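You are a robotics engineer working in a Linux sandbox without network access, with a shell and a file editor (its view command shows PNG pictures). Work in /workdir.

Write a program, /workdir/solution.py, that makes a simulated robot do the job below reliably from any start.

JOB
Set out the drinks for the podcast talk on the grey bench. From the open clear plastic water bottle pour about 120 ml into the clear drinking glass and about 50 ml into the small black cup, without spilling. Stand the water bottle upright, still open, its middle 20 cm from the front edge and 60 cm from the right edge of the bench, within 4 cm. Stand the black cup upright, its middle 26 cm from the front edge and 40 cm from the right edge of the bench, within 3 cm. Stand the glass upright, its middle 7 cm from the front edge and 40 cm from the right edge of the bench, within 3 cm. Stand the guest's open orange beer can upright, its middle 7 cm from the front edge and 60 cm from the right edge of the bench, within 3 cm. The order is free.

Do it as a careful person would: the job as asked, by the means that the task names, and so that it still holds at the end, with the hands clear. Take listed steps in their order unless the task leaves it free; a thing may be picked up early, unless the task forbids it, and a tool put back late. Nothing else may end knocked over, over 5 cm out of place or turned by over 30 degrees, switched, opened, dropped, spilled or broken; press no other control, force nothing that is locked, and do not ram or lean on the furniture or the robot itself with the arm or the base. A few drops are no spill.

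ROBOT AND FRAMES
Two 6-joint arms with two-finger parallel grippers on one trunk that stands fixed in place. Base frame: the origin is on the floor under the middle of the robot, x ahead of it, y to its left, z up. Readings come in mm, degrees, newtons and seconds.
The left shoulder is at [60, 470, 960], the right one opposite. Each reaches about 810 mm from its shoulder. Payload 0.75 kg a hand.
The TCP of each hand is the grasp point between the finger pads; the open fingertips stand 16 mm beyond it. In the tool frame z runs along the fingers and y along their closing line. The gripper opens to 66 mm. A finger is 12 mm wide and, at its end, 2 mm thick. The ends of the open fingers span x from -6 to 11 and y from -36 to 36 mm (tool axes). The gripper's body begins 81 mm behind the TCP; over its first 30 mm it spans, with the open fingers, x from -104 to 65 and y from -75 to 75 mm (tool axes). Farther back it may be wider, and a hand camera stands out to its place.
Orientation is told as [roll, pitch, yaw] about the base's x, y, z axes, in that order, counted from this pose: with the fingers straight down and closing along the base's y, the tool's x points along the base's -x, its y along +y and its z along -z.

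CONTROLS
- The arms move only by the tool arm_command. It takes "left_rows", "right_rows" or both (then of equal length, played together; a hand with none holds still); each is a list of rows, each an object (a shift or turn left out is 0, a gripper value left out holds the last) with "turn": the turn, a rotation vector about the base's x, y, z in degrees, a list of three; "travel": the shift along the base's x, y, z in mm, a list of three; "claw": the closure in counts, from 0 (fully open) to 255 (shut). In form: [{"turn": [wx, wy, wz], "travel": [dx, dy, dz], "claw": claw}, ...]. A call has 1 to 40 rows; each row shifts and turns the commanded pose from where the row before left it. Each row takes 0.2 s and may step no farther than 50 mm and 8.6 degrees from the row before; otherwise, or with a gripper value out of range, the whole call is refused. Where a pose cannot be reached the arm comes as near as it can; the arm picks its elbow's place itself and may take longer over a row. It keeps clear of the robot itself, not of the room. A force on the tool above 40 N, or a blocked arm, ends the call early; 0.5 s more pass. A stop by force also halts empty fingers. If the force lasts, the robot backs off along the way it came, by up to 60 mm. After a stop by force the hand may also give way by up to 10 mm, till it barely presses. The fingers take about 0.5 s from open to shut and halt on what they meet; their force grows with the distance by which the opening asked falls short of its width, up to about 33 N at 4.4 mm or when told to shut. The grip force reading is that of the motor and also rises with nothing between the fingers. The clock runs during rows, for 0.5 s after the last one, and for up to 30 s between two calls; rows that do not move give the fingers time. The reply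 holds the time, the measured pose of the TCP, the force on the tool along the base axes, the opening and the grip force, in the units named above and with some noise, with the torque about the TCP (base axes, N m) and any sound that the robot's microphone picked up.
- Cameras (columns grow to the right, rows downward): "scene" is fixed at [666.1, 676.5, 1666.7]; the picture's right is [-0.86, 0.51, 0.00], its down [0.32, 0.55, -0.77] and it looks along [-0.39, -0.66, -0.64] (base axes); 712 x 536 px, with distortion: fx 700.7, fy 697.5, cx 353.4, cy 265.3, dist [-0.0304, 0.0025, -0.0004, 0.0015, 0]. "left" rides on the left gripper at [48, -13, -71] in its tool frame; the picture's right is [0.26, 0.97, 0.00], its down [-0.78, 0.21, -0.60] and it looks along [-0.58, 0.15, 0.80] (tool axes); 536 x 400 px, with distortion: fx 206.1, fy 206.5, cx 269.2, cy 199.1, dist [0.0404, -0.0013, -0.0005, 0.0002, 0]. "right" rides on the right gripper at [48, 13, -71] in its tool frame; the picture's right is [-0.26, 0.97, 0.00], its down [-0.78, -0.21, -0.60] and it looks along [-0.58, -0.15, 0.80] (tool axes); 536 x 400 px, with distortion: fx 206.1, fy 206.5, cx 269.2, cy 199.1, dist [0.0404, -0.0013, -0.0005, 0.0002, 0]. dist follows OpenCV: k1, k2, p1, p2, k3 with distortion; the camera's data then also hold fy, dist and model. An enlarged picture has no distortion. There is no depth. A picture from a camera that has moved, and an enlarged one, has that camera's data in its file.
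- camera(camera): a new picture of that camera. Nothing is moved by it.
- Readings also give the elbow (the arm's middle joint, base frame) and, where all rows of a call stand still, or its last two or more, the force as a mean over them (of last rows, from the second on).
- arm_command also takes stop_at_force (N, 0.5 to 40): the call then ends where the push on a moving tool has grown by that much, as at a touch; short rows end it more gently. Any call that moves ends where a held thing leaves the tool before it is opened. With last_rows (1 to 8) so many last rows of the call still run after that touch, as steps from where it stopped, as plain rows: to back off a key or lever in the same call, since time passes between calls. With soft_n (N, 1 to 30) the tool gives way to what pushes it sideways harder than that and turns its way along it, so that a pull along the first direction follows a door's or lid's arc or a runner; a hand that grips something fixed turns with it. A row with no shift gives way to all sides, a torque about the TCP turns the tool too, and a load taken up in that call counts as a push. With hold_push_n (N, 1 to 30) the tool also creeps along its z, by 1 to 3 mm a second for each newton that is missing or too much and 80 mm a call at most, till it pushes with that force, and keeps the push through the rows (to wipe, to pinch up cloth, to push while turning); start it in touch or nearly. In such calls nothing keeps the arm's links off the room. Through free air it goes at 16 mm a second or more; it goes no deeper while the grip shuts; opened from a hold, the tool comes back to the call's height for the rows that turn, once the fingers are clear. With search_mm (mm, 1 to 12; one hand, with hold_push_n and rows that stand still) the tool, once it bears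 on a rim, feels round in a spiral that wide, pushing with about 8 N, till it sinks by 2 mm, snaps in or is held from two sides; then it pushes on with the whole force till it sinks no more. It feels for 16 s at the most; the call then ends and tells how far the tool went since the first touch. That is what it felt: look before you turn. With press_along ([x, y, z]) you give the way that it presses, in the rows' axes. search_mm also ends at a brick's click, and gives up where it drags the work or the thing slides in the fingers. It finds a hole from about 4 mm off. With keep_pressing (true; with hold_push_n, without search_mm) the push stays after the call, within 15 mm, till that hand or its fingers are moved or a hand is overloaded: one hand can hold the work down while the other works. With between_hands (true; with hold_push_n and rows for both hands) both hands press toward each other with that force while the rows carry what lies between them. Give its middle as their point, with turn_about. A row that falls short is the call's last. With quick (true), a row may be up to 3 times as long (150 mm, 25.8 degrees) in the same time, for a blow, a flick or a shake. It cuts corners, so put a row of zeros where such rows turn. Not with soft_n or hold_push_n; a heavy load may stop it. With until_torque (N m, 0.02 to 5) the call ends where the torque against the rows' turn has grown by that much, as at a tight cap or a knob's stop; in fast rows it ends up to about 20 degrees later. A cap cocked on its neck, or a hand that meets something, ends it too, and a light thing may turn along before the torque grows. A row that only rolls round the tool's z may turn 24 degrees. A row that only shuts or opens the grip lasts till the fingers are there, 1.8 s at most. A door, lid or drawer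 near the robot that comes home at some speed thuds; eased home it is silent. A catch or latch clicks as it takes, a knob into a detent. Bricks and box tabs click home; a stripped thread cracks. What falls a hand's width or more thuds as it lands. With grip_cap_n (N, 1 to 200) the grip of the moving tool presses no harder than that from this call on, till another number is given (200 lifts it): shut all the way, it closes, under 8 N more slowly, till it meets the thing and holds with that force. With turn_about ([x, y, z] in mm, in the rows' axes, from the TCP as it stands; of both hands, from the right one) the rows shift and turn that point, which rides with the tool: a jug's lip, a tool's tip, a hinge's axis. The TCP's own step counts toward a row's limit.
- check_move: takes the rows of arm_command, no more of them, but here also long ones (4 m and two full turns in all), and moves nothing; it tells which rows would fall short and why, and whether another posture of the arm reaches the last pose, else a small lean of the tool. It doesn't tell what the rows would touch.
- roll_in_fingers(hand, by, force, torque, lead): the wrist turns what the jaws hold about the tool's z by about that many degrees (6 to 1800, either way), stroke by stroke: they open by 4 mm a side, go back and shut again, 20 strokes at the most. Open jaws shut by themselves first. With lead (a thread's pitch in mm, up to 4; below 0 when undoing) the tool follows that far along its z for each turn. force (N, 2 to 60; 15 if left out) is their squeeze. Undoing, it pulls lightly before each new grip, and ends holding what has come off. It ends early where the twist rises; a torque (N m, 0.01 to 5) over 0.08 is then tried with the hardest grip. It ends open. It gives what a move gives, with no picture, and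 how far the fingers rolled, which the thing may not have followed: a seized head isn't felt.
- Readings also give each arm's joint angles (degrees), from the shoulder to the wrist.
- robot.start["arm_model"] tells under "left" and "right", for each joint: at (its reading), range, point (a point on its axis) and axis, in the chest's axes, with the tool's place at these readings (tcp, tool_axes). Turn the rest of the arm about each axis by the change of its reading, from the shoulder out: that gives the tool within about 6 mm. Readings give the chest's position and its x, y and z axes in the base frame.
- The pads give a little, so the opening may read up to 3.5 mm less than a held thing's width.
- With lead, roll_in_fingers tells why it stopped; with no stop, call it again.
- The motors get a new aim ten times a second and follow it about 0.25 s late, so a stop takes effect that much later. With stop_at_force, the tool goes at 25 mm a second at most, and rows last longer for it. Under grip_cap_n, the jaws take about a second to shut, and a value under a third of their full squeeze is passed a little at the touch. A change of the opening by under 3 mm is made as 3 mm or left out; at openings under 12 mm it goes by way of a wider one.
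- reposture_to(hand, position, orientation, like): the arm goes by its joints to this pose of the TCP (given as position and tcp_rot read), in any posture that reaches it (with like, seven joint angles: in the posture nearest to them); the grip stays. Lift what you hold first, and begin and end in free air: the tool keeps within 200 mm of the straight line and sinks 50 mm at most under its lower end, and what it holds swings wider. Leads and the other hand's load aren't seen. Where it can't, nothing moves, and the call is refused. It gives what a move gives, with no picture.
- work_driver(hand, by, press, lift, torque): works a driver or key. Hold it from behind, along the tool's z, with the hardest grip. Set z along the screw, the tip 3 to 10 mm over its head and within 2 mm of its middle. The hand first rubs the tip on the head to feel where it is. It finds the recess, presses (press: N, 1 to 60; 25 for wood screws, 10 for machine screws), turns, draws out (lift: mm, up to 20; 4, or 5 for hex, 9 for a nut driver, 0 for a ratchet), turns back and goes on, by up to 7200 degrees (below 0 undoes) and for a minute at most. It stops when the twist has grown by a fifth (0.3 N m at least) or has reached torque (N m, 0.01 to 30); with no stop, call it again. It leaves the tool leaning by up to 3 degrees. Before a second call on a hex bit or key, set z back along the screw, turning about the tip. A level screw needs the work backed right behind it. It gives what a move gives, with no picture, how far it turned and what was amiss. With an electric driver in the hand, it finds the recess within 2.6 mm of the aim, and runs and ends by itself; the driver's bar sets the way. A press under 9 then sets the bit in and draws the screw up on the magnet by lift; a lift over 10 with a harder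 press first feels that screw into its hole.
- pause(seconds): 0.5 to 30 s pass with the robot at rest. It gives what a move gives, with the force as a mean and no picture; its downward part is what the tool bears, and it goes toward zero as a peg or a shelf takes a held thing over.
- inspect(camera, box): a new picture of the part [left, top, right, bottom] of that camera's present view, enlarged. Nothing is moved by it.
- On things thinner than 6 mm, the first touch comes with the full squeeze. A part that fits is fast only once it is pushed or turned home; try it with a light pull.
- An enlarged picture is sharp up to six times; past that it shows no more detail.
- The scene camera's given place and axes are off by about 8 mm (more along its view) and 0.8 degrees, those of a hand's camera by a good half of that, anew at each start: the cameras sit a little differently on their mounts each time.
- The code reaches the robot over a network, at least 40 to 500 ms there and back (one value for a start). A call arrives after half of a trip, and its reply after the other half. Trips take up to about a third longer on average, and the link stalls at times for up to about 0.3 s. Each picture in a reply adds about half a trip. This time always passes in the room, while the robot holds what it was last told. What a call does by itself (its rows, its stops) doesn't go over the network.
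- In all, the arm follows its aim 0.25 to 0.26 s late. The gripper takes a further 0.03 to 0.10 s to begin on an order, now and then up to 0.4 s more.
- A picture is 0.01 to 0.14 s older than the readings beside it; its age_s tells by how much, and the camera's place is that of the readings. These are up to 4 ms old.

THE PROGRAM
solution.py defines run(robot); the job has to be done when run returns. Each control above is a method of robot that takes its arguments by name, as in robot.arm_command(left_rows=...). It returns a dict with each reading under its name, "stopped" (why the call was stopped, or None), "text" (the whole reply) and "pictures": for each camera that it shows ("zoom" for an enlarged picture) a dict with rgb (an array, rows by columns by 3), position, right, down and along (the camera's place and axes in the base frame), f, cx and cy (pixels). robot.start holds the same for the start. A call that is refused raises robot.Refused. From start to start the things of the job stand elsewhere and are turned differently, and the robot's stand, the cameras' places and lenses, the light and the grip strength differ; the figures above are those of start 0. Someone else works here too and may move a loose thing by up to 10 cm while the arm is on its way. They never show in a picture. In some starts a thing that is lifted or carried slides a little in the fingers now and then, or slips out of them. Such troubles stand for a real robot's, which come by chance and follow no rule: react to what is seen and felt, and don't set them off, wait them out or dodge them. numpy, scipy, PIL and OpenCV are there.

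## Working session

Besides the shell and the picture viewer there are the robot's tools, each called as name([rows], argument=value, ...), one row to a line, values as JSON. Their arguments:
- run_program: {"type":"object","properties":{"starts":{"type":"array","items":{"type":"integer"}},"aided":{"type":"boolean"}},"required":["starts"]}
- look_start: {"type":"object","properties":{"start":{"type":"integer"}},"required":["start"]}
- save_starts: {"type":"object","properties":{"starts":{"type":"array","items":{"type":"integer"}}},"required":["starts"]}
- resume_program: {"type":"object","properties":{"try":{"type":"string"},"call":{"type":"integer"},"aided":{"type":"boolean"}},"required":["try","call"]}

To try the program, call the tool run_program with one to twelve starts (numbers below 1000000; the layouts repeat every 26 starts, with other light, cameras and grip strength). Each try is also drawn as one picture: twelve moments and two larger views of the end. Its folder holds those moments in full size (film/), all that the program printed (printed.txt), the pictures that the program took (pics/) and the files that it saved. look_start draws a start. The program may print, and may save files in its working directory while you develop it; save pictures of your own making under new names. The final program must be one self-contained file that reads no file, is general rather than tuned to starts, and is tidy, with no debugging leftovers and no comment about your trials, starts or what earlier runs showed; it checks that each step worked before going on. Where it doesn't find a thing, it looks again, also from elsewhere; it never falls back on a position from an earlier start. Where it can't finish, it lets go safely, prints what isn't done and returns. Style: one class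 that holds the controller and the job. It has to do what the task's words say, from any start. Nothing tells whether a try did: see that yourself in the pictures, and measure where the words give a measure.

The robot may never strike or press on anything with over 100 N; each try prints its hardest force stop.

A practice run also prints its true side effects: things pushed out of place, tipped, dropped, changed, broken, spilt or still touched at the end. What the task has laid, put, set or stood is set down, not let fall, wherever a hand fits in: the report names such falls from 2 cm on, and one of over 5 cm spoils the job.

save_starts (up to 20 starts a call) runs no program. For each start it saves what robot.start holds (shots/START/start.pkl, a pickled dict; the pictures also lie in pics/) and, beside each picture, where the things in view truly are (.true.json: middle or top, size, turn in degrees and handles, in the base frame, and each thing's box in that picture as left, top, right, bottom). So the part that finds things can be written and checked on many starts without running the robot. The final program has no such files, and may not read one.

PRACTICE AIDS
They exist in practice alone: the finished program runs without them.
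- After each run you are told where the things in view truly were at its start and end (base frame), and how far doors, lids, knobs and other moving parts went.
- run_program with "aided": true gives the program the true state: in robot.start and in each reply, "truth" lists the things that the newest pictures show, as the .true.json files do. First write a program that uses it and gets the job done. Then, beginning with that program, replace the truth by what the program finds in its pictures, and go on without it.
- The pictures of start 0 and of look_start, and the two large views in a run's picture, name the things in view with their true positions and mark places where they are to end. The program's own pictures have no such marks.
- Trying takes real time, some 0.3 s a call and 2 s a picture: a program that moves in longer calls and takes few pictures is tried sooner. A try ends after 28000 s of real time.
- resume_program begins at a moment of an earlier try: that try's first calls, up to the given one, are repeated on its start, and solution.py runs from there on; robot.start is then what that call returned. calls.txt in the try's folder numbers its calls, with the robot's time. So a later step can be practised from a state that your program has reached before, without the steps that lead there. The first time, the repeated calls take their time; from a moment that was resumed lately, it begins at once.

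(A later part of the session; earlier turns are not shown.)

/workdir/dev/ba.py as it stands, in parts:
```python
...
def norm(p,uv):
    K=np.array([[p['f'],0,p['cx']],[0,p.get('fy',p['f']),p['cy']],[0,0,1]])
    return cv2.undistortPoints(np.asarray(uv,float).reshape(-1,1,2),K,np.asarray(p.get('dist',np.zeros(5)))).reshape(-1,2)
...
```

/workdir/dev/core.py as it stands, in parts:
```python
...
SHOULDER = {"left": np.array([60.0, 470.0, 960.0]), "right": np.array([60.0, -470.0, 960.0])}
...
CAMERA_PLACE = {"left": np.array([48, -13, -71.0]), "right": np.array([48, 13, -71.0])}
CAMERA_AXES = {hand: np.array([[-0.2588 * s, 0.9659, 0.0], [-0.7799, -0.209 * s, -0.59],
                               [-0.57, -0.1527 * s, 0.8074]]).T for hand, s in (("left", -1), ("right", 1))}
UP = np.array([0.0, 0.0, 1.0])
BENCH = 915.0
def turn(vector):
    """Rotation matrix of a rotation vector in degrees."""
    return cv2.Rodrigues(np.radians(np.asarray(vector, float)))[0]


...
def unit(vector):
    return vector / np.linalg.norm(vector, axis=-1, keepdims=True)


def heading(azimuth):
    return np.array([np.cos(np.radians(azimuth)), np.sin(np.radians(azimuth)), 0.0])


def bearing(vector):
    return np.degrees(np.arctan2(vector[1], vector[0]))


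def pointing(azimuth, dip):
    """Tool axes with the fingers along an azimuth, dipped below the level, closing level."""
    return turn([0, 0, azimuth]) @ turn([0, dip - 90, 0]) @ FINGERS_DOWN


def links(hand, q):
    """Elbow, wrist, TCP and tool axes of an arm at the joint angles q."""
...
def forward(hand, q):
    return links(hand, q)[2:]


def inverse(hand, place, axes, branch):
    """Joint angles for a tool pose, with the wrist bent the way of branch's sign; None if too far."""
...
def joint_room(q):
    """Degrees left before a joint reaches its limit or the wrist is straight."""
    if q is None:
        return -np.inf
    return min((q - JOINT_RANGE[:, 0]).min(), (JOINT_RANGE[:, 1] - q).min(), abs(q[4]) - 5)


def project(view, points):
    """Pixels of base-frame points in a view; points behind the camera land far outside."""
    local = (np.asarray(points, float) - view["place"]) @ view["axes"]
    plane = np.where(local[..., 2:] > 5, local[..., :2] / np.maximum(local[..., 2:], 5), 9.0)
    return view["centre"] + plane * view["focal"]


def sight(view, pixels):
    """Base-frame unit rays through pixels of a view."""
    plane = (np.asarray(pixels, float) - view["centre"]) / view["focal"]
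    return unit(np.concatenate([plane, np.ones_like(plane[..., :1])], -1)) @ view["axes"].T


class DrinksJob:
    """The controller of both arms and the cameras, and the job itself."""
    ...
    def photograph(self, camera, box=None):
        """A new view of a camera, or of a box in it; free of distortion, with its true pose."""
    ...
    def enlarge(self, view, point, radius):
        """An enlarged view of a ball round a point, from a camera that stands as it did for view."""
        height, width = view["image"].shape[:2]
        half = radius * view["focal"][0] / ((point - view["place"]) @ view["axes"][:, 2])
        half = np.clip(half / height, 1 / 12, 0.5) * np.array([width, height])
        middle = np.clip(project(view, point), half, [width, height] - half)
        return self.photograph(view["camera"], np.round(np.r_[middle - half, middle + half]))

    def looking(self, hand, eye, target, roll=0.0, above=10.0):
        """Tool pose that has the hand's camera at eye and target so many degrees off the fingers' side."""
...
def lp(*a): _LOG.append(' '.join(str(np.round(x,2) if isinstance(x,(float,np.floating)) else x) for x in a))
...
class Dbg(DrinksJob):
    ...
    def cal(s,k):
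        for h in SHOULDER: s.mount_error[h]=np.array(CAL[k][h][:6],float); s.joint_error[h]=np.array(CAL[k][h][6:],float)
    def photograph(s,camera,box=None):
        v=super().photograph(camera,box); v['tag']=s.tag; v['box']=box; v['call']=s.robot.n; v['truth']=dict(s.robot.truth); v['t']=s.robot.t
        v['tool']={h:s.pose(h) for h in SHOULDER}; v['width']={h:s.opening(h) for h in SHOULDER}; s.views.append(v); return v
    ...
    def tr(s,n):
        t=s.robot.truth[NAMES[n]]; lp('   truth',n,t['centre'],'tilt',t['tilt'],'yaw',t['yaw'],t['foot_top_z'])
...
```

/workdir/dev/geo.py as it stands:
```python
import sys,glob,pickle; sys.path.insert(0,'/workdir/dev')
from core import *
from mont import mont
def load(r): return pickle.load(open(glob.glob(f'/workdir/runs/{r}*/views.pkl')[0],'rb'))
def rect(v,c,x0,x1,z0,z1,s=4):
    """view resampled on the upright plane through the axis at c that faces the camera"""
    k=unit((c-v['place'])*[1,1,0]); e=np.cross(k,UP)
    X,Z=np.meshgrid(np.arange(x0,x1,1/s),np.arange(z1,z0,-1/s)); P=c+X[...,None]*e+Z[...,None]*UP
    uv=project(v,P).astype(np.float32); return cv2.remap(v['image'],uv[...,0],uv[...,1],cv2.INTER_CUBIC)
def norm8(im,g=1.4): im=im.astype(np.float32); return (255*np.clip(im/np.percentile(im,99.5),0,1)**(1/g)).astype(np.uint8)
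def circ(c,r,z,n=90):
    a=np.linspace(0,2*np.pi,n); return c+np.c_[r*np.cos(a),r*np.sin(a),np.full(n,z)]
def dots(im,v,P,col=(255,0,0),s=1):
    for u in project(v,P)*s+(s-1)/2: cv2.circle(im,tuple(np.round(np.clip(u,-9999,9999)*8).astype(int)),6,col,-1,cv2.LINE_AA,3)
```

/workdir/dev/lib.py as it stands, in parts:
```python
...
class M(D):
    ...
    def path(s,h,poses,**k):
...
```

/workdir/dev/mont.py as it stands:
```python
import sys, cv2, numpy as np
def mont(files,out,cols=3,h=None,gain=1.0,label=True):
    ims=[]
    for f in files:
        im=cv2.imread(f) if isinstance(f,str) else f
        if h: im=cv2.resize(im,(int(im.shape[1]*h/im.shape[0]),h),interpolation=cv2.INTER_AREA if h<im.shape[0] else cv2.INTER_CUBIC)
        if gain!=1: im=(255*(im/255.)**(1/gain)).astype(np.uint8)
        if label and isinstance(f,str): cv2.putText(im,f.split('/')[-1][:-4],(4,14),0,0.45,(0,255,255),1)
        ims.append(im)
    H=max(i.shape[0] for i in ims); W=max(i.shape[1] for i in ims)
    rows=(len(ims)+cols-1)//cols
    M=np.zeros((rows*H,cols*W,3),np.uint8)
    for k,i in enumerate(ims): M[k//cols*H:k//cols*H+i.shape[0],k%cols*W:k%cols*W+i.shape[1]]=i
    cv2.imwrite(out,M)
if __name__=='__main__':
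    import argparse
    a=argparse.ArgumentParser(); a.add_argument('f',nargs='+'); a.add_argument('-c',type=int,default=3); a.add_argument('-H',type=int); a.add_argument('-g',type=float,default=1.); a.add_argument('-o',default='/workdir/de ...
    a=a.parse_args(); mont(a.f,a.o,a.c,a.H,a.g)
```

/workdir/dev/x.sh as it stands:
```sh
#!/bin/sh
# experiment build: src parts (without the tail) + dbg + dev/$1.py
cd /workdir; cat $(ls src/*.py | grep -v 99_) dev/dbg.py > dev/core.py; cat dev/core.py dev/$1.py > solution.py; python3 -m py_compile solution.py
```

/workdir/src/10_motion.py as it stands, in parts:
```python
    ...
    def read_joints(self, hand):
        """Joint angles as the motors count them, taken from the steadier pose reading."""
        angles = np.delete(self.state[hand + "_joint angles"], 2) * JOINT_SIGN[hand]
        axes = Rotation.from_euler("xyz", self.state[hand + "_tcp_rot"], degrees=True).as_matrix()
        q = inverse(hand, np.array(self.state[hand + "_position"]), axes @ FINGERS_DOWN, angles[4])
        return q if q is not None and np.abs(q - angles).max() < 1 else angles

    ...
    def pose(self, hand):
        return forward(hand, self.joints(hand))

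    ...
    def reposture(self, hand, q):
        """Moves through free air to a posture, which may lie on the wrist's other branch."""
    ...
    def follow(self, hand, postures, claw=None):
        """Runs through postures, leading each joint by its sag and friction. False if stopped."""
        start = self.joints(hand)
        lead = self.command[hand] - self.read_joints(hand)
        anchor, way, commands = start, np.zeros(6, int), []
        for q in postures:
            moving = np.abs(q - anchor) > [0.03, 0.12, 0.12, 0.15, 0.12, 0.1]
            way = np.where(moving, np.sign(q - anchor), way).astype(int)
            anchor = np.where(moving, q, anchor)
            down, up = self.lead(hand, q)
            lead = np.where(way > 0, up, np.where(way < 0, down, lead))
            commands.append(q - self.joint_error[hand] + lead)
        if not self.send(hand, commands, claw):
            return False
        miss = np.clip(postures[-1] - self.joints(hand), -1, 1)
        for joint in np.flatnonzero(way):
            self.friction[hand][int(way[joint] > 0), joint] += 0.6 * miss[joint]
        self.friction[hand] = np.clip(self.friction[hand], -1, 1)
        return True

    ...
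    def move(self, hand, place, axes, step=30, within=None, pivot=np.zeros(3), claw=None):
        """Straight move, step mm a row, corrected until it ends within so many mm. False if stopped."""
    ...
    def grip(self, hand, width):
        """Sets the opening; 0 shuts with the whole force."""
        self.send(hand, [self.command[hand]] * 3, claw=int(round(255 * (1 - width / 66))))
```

View /workdir/dev/m.png

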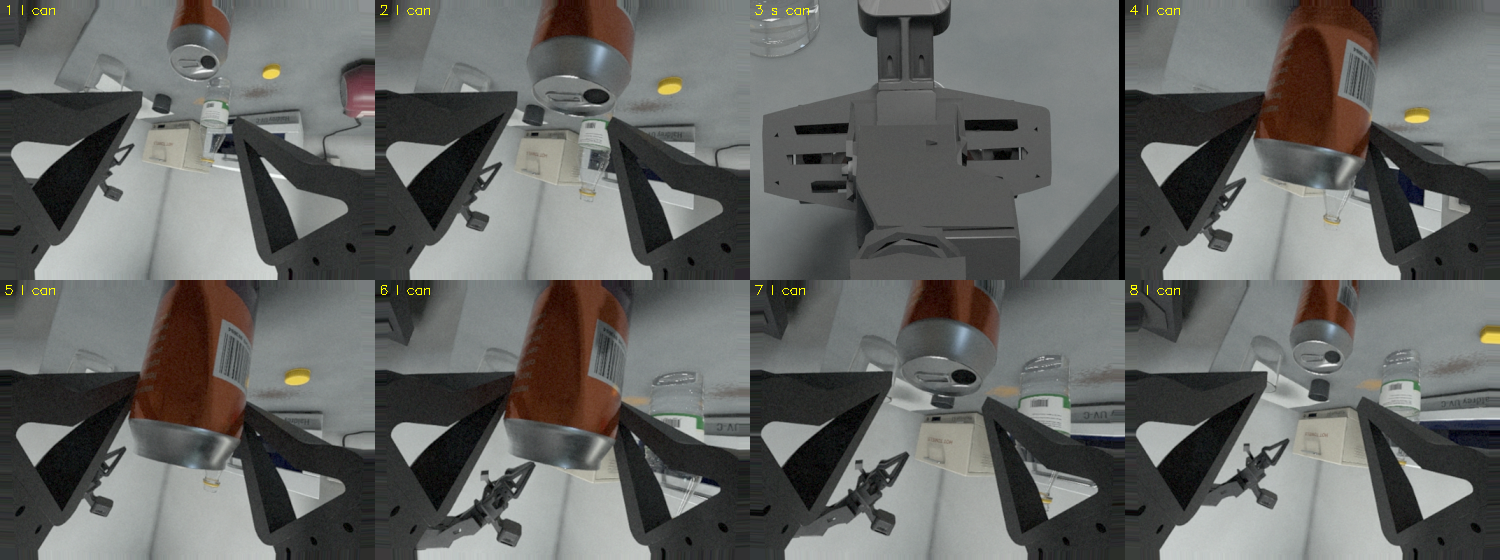

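```bash
cd /workdir
python3 - <<'E'
s=open('src/10_motion.py').read()
s=s.replace("""        lead = self.command[hand] - self.read_joints(hand)
        anchor, way""","""        anchor, way""")
s=s.replace("lead = np.where(way > 0, up, np.where(way < 0, down, lead))","lead = np.where(way > 0, up, np.where(way < 0, down, (up + down) / 2))")
open('src/10_motion.py','w').write(s)
E
cat > dev/ring.py <<'E'
def yellow(im):
    f=im.astype(np.float32)+3; f=f/np.median(f.reshape(-1,3),0); r,g,b=f.transpose(2,0,1)
    return (b<.5*g)&(r<1.6*g)&(r>.9*g)&(g>.35)
def ring(v,P,rad=45):
    m=yellow(v['image']).astype(np.uint8); u=project(v,P); k=v['focal'][0]/((P-v['place'])@v['axes'][:,2])
    Y,X=np.nonzero(m); ok=np.hypot(X-u[0],Y-u[1])<rad*k
    if ok.sum()<8: return None
    H=cv2.convexHull(np.c_[X,Y][ok].astype(np.float32)); M=cv2.moments(H); return np.array([M['m10'],M['m01']])/M['m00']
E
cat dev/ring.py > dev/e11.py; cat >> dev/e11.py <<'E'
def body(d):
    d.cal(10); h='right'; d.sc=d.photograph('scene'); DIP=15
    b=np.array([552,12,BENCH]); G=np.array([366,-200,BENCH]); C=np.array([548,-209,BENCH])
    az=bearing(b-SHOULDER[h])-15; u=heading(az); R=pointing(az,DIP)
    d.reposture(h,inverse(h,b-u*130+UP*230,pointing(az,20),-1)); d.grip(h,66)
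    d.move(h,b-u*100+UP*185,R,within=3); d.move(h,b+UP*185+u*3,R,step=15,within=1)
    d.move(h,b+UP*90+u*3,R,step=6); d.tr('bottle')
    d.grip(h,0); d.tag='b grip'; d.photograph(h); d.tr('bottle'); d.load[h]=3.
    p0,Ra=d.pose(h); S=dict(grip=Ra.T@(b+UP*(p0[2]-BENCH)-p0),ring=Ra.T@(b+UP*199.3-p0))
    d.move(h,p0+UP*20,R,step=6,within=4); d.photograph(h); d.tr('bottle')
    def watch(V,el,z):
        for dist in range(200,420,20):
            k=heading(bearing(SHOULDER['left']-V)+8); eye=V+k*dist+UP*(z+dist*np.tan(np.radians(el)))
            for br in (1,-1):
                q=inverse('left',*d.looking('left',eye,V+UP*z,-90,20),br)
                if joint_room(q)>12 and max(abs(q[3]),abs(q[5]))<150 and min(links('left',q)[2][2],eye[2])>1030: return q
    def at(V,az,t,H):
        u=heading(az); left=heading(az+90); ax=unit(S['ring']-S['grip']*[1,0,1]); Q0=pointing(az,DIP)
        Q=turn(-u*t)@Q0; t2=t+t-np.degrees(np.arctan2(Q@ax@left,(Q@ax)[2])); Q=turn(-u*t2)@Q0
        lip=S['ring']+ax*13.2+Q0.T@left*11; a=np.radians(t)
        z=max(H+18+45*np.cos(a),22+213*np.cos(a)+20*np.sin(a))
        return V+UP*z-Q@lip,Q,lip
    def tri(vl):
        p,Q=d.pose(h); P=p+Q@S['ring']; vr=d.photograph(h); a=ring(vr,P); c=ring(vl,P)
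        if a is None or c is None: lp('no ring',a,c); return
        r1=sight(vr,a); r2=sight(vl,c); s=np.linalg.lstsq(np.c_[r1,-r2],vl['place']-vr['place'],rcond=None)[0]; X=vr['place']+r1*s[0]
        lp('ring',Q.T@(X-p),'was',S['ring'],'gap',np.linalg.norm(X-vl['place']-r2*s[1])); S['ring']=Q.T@(X-p)
    def tilt(): return np.degrees(np.arccos((d.pose(h)[1]@unit(S['ring']-S['grip']*[1,0,1]))[2]))
    first=True
    for V,H,name,els,T,sw in [(G,92,'glass',(20,30,42),[80,84.5,86,88,90],-12),(C,50,'cup',(32,42,52),[85,91.5,93,95],-12)]:
        azg=bearing(V-SHOULDER[h])+sw; p,Q,lip=at(V,azg,60,H)
        if first: d.move(h,p0+UP*130,R); d.move(h,np.r_[p[:2],p0[2]+130],pointing(azg,DIP),step=20); first=False
        else: d.move(h,d.pose(h)[0]+UP*40,d.pose(h)[1]); d.move(h,p+UP*30,Q,step=15)
        d.move(h,p,Q,step=15)
        W=[watch(V,el,H/2) for el in els]; lp(W); d.reposture('left',W[1]); d.tag='tri'; tri(d.photograph('left'))
        for t in T:
            p,Q,lip=at(V,azg,min(t,T[0]),H); d.move(h,p,Q,step=10,pivot=lip)
            p,Q,lip=at(V,azg,t,H); d.move(h,p,Q,step=10,pivot=lip); t1=tilt(); d.robot.pause(seconds=1.)
            d.tag=f'{name} flow {t}'; vl=d.photograph('left'); tri(d.enlarge(vl,V+UP*(H*.7+10),90))
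            d.state=d.robot.pause(seconds=2.); lp(name,t,'tilt',t1,tilt()); d.tr('bottle')
            p,Q,lip=at(V,azg,T[0]-3,H); d.move(h,p,Q,step=30,pivot=lip)
            for el,q in zip(els,W):
                if q is None: continue
                d.reposture('left',q); d.tag=f'{name} {t} el{el}'; v=dict(vl,joints=None); tp,tR=d.pose('left'); v['place']=tp+tR@(CAMERA_PLACE['left']+d.mount_error['left'][:3]); v['axes']=tR@CAMERA_AXES['left']
                d.enlarge(v,V+UP*H/2,H*.3+35)
        p,Q,lip=at(V,azg,60,H); d.move(h,p,Q,step=15,pivot=lip)
E
dev/x.sh e11
```

```text
(no output)
```

resume_program(try="013_start10", call=52, aided=true)

```text
start 10: the program crashed; ended at 82 s after 14 calls; force stops 0; side effects: water bottle is still touched; picture: runs/017_start10/film.png
truly, at the start (base frame, mm): water bottle middle [552.0, 12.0, 1021.0], turned 144.0 degrees; glass middle [598.0, -145.0, 961.0], turned 144.0 degrees; mixing cup middle [410.0, -163.0, 940.0], turned -173.0 degrees; open beer can middle [364.0, 99.0, 972.0], turned 64.0 degrees; face towel middle [521.0, -426.0, 918.0], its own corners [[366.0, -267.0, 918.0], [363.0, -570.0, 921.0], [667.0, -578.0, 918.0], [669.0, -276.0, 918.0]], 100% lying open; green spray bottle trigger middle [678.0, 524.0, 1105.0], turned to -0.0 degrees (shut 0.0, open 20.0); green spray bottle middle [647.0, 513.0, 1032.0], turned -160.0 degrees; hair dryer middle [667.0, 318.0, 942.0], turned -90.0 degrees
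truly, at the end (base frame, mm): water bottle middle [551.0, 11.0, 1155.0], turned 144.0 degrees; glass middle [366.0, -200.0, 961.0], turned 155.0 degrees; mixing cup middle [548.0, -209.0, 940.0], turned 176.0 degrees; open beer can middle [364.0, 99.0, 972.0], turned 64.0 degrees; UV steriliser door middle [741.0, 15.0, 1046.0], turned to -0.0 degrees (shut 0.0, open 88.0); lid middle [550.0, 130.0, 921.0], turned -90.0 degrees; UV steriliser power key middle [748.0, -105.0, 943.0], slid to -0.0 (shut 0.0, open 2.0); hair dryer switch middle [662.0, 278.0, 968.0], slid to 0.0 (shut 0.0, open 12.0); UV steriliser middle [860.0, 15.0, 1015.0], turned -90.0 degrees; hair dryer middle [667.0, 318.0, 942.0], turned -90.0 degrees; green spray bottle trigger middle [678.0, 524.0, 1105.0], turned to -0.0 degrees (shut 0.0, open 20.0); green spray bottle middle [647.0, 513.0, 1032.0], turned -160.0 degrees
truly, parts that move: green spray bottle trigger turns from 0 (shut) to 20 (open) degrees: -0 at the start, -0 to -0 on the way, -0 at the end; towel warmer door turns from 0 (shut) to 88 (open) degrees: -0 at the start, -0 to -0 on the way, -0 at the end; UV steriliser power key slides from 0 (shut) to 2 (open) mm: -0 at the start, -0 to -0 on the way, -0 at the end; stock cabinet top drawer slides from 0 (shut) to 430 (open) mm: 0 at the start, 0 to 0 on the way, 0 at the end; UV steriliser door turns from 0 (shut) to 88 (open) degrees: -0 at the start, -0 to -0 on the way, -0 at the end; towel warmer power key slides from 0 (shut) to 2 (open) mm: -0 at the start, -0 to -0 on the way, -0 at the end; hair dryer switch slides from 0 (shut) to 12 (open) mm: 0 at the start, 0 to 0 on the way, 0 at the end
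Traceback (most recent call last):
  File "solution.py", line 315, in run
    try: body(d)
         ~~~~^^^
  File "solution.py", line 356, in body
    if first: d.move(h,p0+UP*130,R); d.move(h,np.r_[p[:2],p0[2]+130],pointing(azg,DIP),step=20); first=False
                                     ~~~~~~^^^^^^^^^^^^^^^^^^^^^^^^^^^^^^^^^^^^^^^^^^^^^^^^^^^^
  File "solution.py", line 303, in move
    n=s.robot.n; r=super().move(hand,place,axes,*a,**k); p,R=s.pose(hand)
                   ~~~~~~~~~~~~^^^^^^^^^^^^^^^^^^^^^^^^
  File "solution.py", line 210, in move
    raise RuntimeError(f"the {hand} arm can't reach {np.round(place)}")
RuntimeError: the right arm can't reach [ 423. -298. 1133.]
```

```bash
cd /workdir; cut -c1-150 runs/017*/log.txt | grep -v "^#.*move r 1 .*w 5[89]" ; cat > dev/up.py <<'E'
import sys; sys.path.insert(0,'/workdir/dev')
from geo import *
def upright(v,c,half,s,zc):
    k=unit(c+UP*zc-v['place']); e=unit(np.cross(k,UP)); w=np.cross(e,k)
    X,Z=np.meshgrid(np.arange(-half[0],half[0],1/s),np.arange(half[1],-half[1],-1/s)); P=c+UP*zc+X[...,None]*e+Z[...,None]*w
    uv=project(v,P).astype(np.float32); return cv2.remap(v['image'],uv[...,0],uv[...,1],cv2.INTER_CUBIC)
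E
python3 - <<'E'
import sys; sys.path.insert(0,'/workdir/dev')
from up import *
V=load('017'); ims=[]
L=[v for v in V if v['tag'].startswith('glass') and 'el' in v['tag']]; L.sort(key=lambda v:v['tag'][-2:])
for v in L:
    im=norm8(upright(v,np.array([366,-200,BENCH]),(47,60),3.6,46),1.)[...,::-1].copy(); cv2.putText(im,v['tag'],(4,14),0,.5,(0,255,255),1); ims.append(im)
mont(ims,'dev/m.png',5)
E
```

```text
#3 grip r 66 -> 66.0 0.1 [ 439.3  -52.  1140.6]
#4 t67.6 move r 1 [ 464.9  -37.1 1100. ] miss [ 0.5 -0.4 -2.2] [ 0.2  0.9 -0.3] q [ 55.  13.  94.  91. -25. -83.] w 66.0
#8 t72.4 move r 4 [ 554.6   13.5 1100. ] miss [ 0.2 -0.6 -0.8] [ 0.3  0.4 -0. ] q [  50.   32.   64.  116.  -22. -112.] w 66.0
#9 t76.3 move r 1 [ 554.6   13.5 1005. ] miss [-0.9  0.8 -2.1] [-0.4  0.1  0.2] q [ 50.  37.  74.  77. -20. -70.] w 66.0
   truth bottle [552.0, 12.0, 1021.0] tilt 0 yaw 144.0 [915.0, 1128.0]
#10 grip r 0 -> 58.6 28.1 [ 553.4   14.1 1002.8]
   truth bottle [552.0, 11.0, 1022.0] tilt 0 yaw 144.0 [915.0, 1128.0]
   truth bottle [552.0, 11.0, 1045.0] tilt 1 yaw 144.0 [939.0, 1152.0]Traceback (most recent call last):
  File "<stdin>", line 7, in <module>
  File "/workdir/dev/mont.py", line 10, in mont
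    H=max(i.shape[0] for i in ims); W=max(i.shape[1] for i in ims)
ValueError: max() iterable argument is empty
```

View /workdir/dev/m.png

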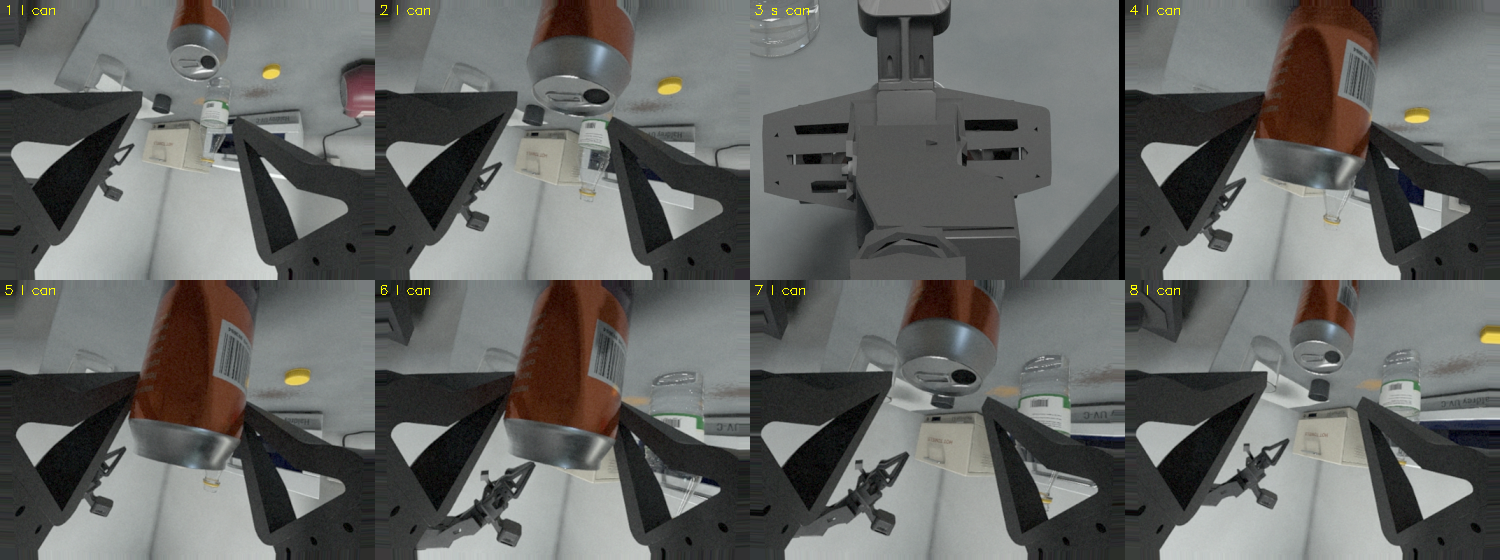

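```bash
cd /workdir; python3 - <<'E'
s=open('dev/e11.py').read()
s=s.replace("d.move(h,p0+UP*130,R); d.move(h,np.r_[p[:2],p0[2]+130],pointing(azg,DIP),step=20); first=False","[d.move(h,np.r_[w,p0[2]+40],pointing(bearing(np.r_[w,0]-SHOULDER[h])-12,DIP),step=20) for w in ([552,12],[640,-150],[630,-290],[520,-340])]; first=False")
open('dev/e11.py','w').write(s)
E
dev/x.sh e11
```

```text
(no output)
```

resume_program(try="013_start10", call=52, aided=true)

```text
start 10: the program ran to its end; ended at 242 s after 146 calls; force stops 0; side effects: water bottle tipped; water bottle is still touched; picture: runs/018_start10/film.png
truly, at the start (base frame, mm): water bottle middle [552.0, 12.0, 1021.0], turned 144.0 degrees; glass middle [598.0, -145.0, 961.0], turned 144.0 degrees; mixing cup middle [410.0, -163.0, 940.0], turned -173.0 degrees; open beer can middle [364.0, 99.0, 972.0], turned 64.0 degrees; face towel middle [521.0, -426.0, 918.0], its own corners [[366.0, -267.0, 918.0], [363.0, -570.0, 921.0], [667.0, -578.0, 918.0], [669.0, -276.0, 918.0]], 100% lying open; green spray bottle trigger middle [678.0, 524.0, 1105.0], turned to -0.0 degrees (shut 0.0, open 20.0); green spray bottle middle [647.0, 513.0, 1032.0], turned -160.0 degrees; hair dryer middle [667.0, 318.0, 942.0], turned -90.0 degrees
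truly, at the end (base frame, mm): water bottle middle [579.0, -298.0, 1019.0], turned 159.0 degrees; glass middle [366.0, -200.0, 961.0], turned 155.0 degrees; mixing cup middle [548.0, -209.0, 940.0], turned 176.0 degrees; open beer can middle [364.0, 100.0, 972.0], turned 63.0 degrees; face towel middle [521.0, -427.0, 918.0], its own corners [[373.0, -267.0, 918.0], [363.0, -570.0, 921.0], [667.0, -578.0, 918.0], [668.0, -277.0, 918.0]], 100% lying open; towel warmer door middle [742.0, -395.0, 1062.0], turned to -0.0 degrees (shut 0.0, open 88.0); stock cabinet top drawer middle [541.0, -295.0, 765.0], slid to 0.0 (shut 0.0, open 430.0); lid middle [550.0, 130.0, 921.0], turned -90.0 degrees; UV steriliser power key middle [748.0, -105.0, 943.0], slid to -0.0 (shut 0.0, open 2.0); towel warmer power key middle [748.0, -525.0, 943.0], slid to -0.0 (shut 0.0, open 2.0); UV steriliser door middle [741.0, 15.0, 1046.0], turned to -0.0 degrees (shut 0.0, open 88.0); towel warmer middle [860.0, -395.0, 1035.0], turned -90.0 degrees; hair dryer switch middle [662.0, 278.0, 968.0], slid to 0.0 (shut 0.0, open 12.0); UV steriliser middle [860.0, 15.0, 1015.0], turned -90.0 degrees; hair dryer middle [667.0, 318.0, 942.0], turned -90.0 degrees; stock cabinet second drawer middle [535.0, -295.0, 573.0], slid to 0.0 (shut 0.0, open 430.0)
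truly, parts that move: green spray bottle trigger turns from 0 (shut) to 20 (open) degrees: -0 at the start, -0 to -0 on the way, -0 at the end; towel warmer door turns from 0 (shut) to 88 (open) degrees: -0 at the start, -0 to -0 on the way, -0 at the end; UV steriliser power key slides from 0 (shut) to 2 (open) mm: -0 at the start, -0 to -0 on the way, -0 at the end; stock cabinet top drawer slides from 0 (shut) to 430 (open) mm: 0 at the start, 0 to 0 on the way, 0 at the end; UV steriliser door turns from 0 (shut) to 88 (open) degrees: -0 at the start, -0 to -0 on the way, -0 at the end; towel warmer power key slides from 0 (shut) to 2 (open) mm: -0 at the start, -0 to -0 on the way, -0 at the end; hair dryer switch slides from 0 (shut) to 12 (open) mm: 0 at the start, 0 to 0 on the way, 0 at the end; stock cabinet second drawer slides from 0 (shut) to 430 (open) mm: 0 at the start, 0 to 0 on the way, 0 at the end
```

```bash
cd /workdir; cut -c1-150 runs/018*/log.txt | grep -v "^#.*move r" ; python3 - <<'E'
import sys; sys.path.insert(0,'/workdir/dev')
from up import *
V=load('018'); ims=[]
L=[v for v in V if v['tag'].startswith('glass') and 'el' in v['tag']]; L.sort(key=lambda v:v['tag'][-2:])
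for v in L:
    im=norm8(upright(v,np.array([366,-200,BENCH]),(47,60),3.6,46),1.)[...,::-1].copy(); cv2.putText(im,v['tag'],(4,14),0,.5,(0,255,255),1); ims.append(im)
mont(ims,'dev/m.png',5)
E
```

```text
#3 grip r 66 -> 66.0 0.1 [ 439.4  -52.  1140.6]
   truth bottle [552.0, 12.0, 1021.0] tilt 0 yaw 144.0 [915.0, 1128.0]
#9 grip r 0 -> 58.6 28.0 [ 554.1   13.4 1003.9]
   truth bottle [552.0, 10.0, 1022.0] tilt 1 yaw 144.0 [915.0, 1129.0]
   truth bottle [553.0, 10.0, 1043.0] tilt 1 yaw 144.0 [935.0, 1150.0]
[array([ -61.3,    2.4,  122. , -146.7,   22.1,   57.6]), array([-62.1, -16.8, 118.1, -39.8,  18. , -53.8]), array([-60.3,  15.2,  81.5, -25. ,  33.3,
no ring [324.8 373.9] None
ring [-114.8   10.   -43.5] was [-106.1   -0.8  -30.9] gap 17.46
glass 80 tilt 80.17 85.25
   truth bottle [416.0, -302.0, 1027.0] tilt 81 yaw -166.0 [967.0, 1086.0]
ring [-108.4   -3.5  -39.6] was [-114.8   10.   -43.5] gap 7.47
glass 84.5 tilt 84.69 78.36
   truth bottle [434.0, -308.0, 1037.0] tilt 80 yaw -168.0 [977.0, 1097.0]
ring [-102.1   -1.8  -41.5] was [-108.4   -3.5  -39.6] gap 11.01
glass 86 tilt 85.7 86.67
   truth bottle [427.0, -302.0, 1036.0] tilt 88 yaw -153.0 [989.0, 1084.0]
ring [-93.2  -1.6 -38.5] was [-102.1   -1.8  -41.5] gap 7.96
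glass 88 tilt 88.3 88.31
   truth bottle [426.0, -294.0, 1037.0] tilt 89 yaw -149.0 [993.0, 1081.0]
ring [-94.2  -1.4 -38.1] was [-93.2  -1.6 -38.5] gap 5.99
glass 90 tilt 89.95 90.12
   truth bottle [421.0, -286.0, 1041.0] tilt 91 yaw -146.0 [996.0, 1086.0]
[array([-50.5,  27.8,  75.1, -40.2,  18.7, -53.3]), array([-50.1,  38.8,  47.2, -18.7,  42.9, -78.5]), None]
ring [-85.6  -6.7 -36.9] was [-94.2  -1.4 -38.1] gap 3.98
no ring None [177.1 172.4]
cup 85 tilt 85.24 85.27
   truth bottle [580.0, -297.0, 995.0] tilt 89 yaw -164.0 [949.0, 1041.0]
ring [-95.3  -9.4 -39.2] was [-85.6  -6.7 -36.9] gap 0.5
cup 91.5 tilt 91.54 90.78
   truth bottle [579.0, -297.0, 996.0] tilt 95 yaw -152.0 [943.0, 1049.0]
no ring None [191.1 160. ]
cup 93 tilt 93.9 94.02
   truth bottle [582.0, -310.0, 999.0] tilt 99 yaw -147.0 [940.0, 1058.0]
no ring None [201.6 168.5]
cup 95 tilt 94.96 95.02
   truth bottle [579.0, -302.0, 1001.0] tilt 100 yaw -145.0 [940.0, 1061.0]
```

View /workdir/dev/m.png

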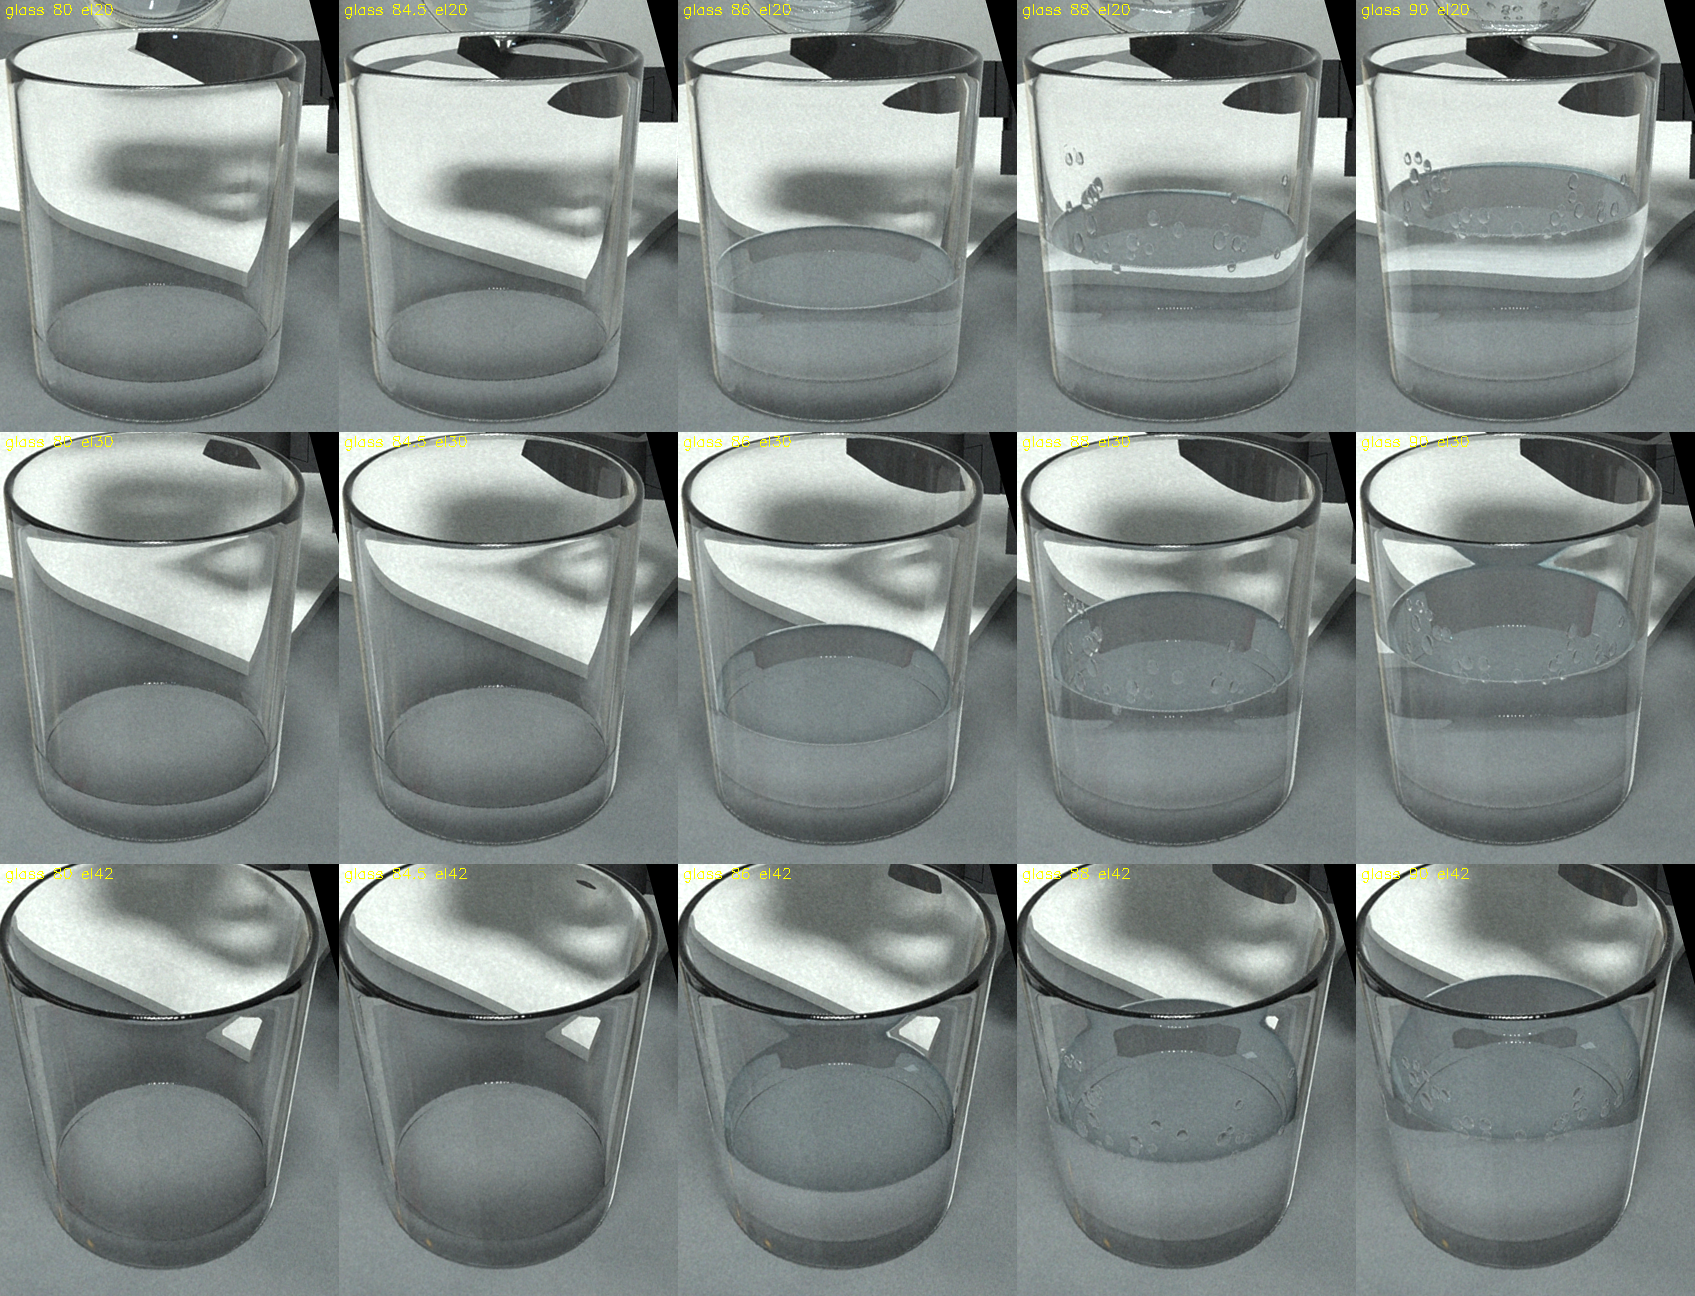

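```bash
cd /workdir; python3 - <<'E'
import sys; sys.path.insert(0,'/workdir/dev')
from up import *
V=load('018'); ims=[]
L=[v for v in V if v['tag'].startswith('cup') and 'el' in v['tag']]; L.sort(key=lambda v:v['tag'][-2:])
for v in L:
    im=norm8(upright(v,np.array([548,-209,BENCH]),(40,40),5,35),1.9)[...,::-1].copy(); cv2.putText(im,v['tag'],(4,14),0,.5,(0,255,255),1); ims.append(im)
L=[v for v in V if 'flow' in v['tag'] and (v['box'] is not None or v['camera']=='right')]
for v in [L[0],L[1],L[12],L[13]]:
    im=cv2.resize(norm8(v['image'],1.3),(400,300))[...,::-1].copy(); cv2.putText(im,v['tag'],(4,14),0,.5,(0,255,255),1); ims.append(im)
mont(ims,'dev/m.png',4)
E
```

```text
(no output)
```

View /workdir/dev/m.png

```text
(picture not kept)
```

```bash
cd /workdir
cat > dev/sp.py <<'E'
import sys; sys.path.insert(0,'/workdir/dev')
from core import *
J=DrinksJob.__new__(DrinksJob)
S={'right':[((230,-450,1180),(320,-680,915),0),((330,-490,1220),(330,-660,915),30),
  ((220,-400,1130),(520,-130,980),0),((370,-400,1250),(520,-130,950),-70),((450,-330,1260),(520,-60,950),-20),
  ((330,-290,1250),(700,-150,1000),90),((210,-230,1130),(600,-100,1000),80),((260,-140,1240),(500,-100,930),20),((330,-150,1270),(600,-50,950),-60)],
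 'left':[((220,330,1150),(500,50,980),0),((370,300,1250),(500,0,950),70),((450,200,1260),(500,-80,950),20),
  ((330,230,1250),(700,0,1000),-90),((210,160,1130),(600,-50,1000),-80),((260,80,1240),(500,-80,930),-20),((330,110,1270),(600,-50,950),60),((250,330,1240),(420,150,930),-50)]}
if __name__=='__main__':
  for h,L in S.items():
    last=np.array([0,-19,91,0,109,0.])
    for e,t,r in L:
        q=inverse(h,*J.looking(h,np.array(e,float),np.array(t,float),r,15),1)
        if q is None: print(h,e,'None'); continue
        P=np.array([forward(h,last+(q-last)*f)[0] for f in np.linspace(0,1,20)]); last=q
        print(h,q.round(0),'tcp',forward(h,q)[0].round(0),'path min y,z',P[:,1].min().round(),P[:,2].min().round(),'max x',P[:,0].max().round())
E
python3 dev/sp.py
```

```text
right [  6. -38. 112. -20.  95.  68.] tcp [ 251. -519. 1132.] path min y,z -519.0 1132.0 max x 301.0
right [ -8. -26. 100. -11.  90. 106.] tcp [ 315. -544. 1154.] path min y,z -544.0 1132.0 max x 315.0
right [  5. -45. 128.  36.  62. -49.] tcp [ 287. -346. 1120.] path min y,z -544.0 1119.0 max x 318.0
right [  18.  -20.   91.    8.   72. -106.] tcp [ 388. -332. 1200.] path min y,z -346.0 1120.0 max x 388.0
right [ 21.  22.  30.  17. 112. -66.] tcp [ 466. -260. 1211.] path min y,z -332.0 1200.0 max x 466.0
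right [ 16. -26. 111.  40.  41.  56.] tcp [ 401. -285. 1201.] path min y,z -285.0 1201.0 max x 466.0
right [ 55. -39. 144. -88.  14. 176.] tcp [ 292. -224. 1103.] path min y,z -297.0 1103.0 max x 401.0
right [53.  1. 67. -5. 89. 58.] tcp [ 326. -141. 1184.] path min y,z -228.0 1103.0 max x 380.0
right (330, -150, 1270) None
left [-32. -38. 121. -18.  55.  22.] tcp [ 284.  273. 1135.] path min y,z 273.0 1133.0 max x 315.0
left [-36. -13.  85.  -1.  69.  94.] tcp [ 382.  229. 1202.] path min y,z 229.0 1135.0 max x 382.0
left (450, 200, 1260) None
left [-25. -19. 106. -45.  38. -49.] tcp [ 400.  210. 1204.] path min y,z 201.0 1196.0 max x 400.0
left [-60. -25. 135. 125.  11. 148.] tcp [ 291.  140. 1105.] path min y,z 140.0 1105.0 max x 402.0
left [-57.  15.  49.  -1.  89. -38.] tcp [ 325.   51. 1190.] path min y,z 51.0 1105.0 max x 419.0
left (330, 110, 1270) None
left [-15. -21.  95. -31.  91. -15.] tcp [ 304.  300. 1180.] path min y,z 51.0 1180.0 max x 347.0
```

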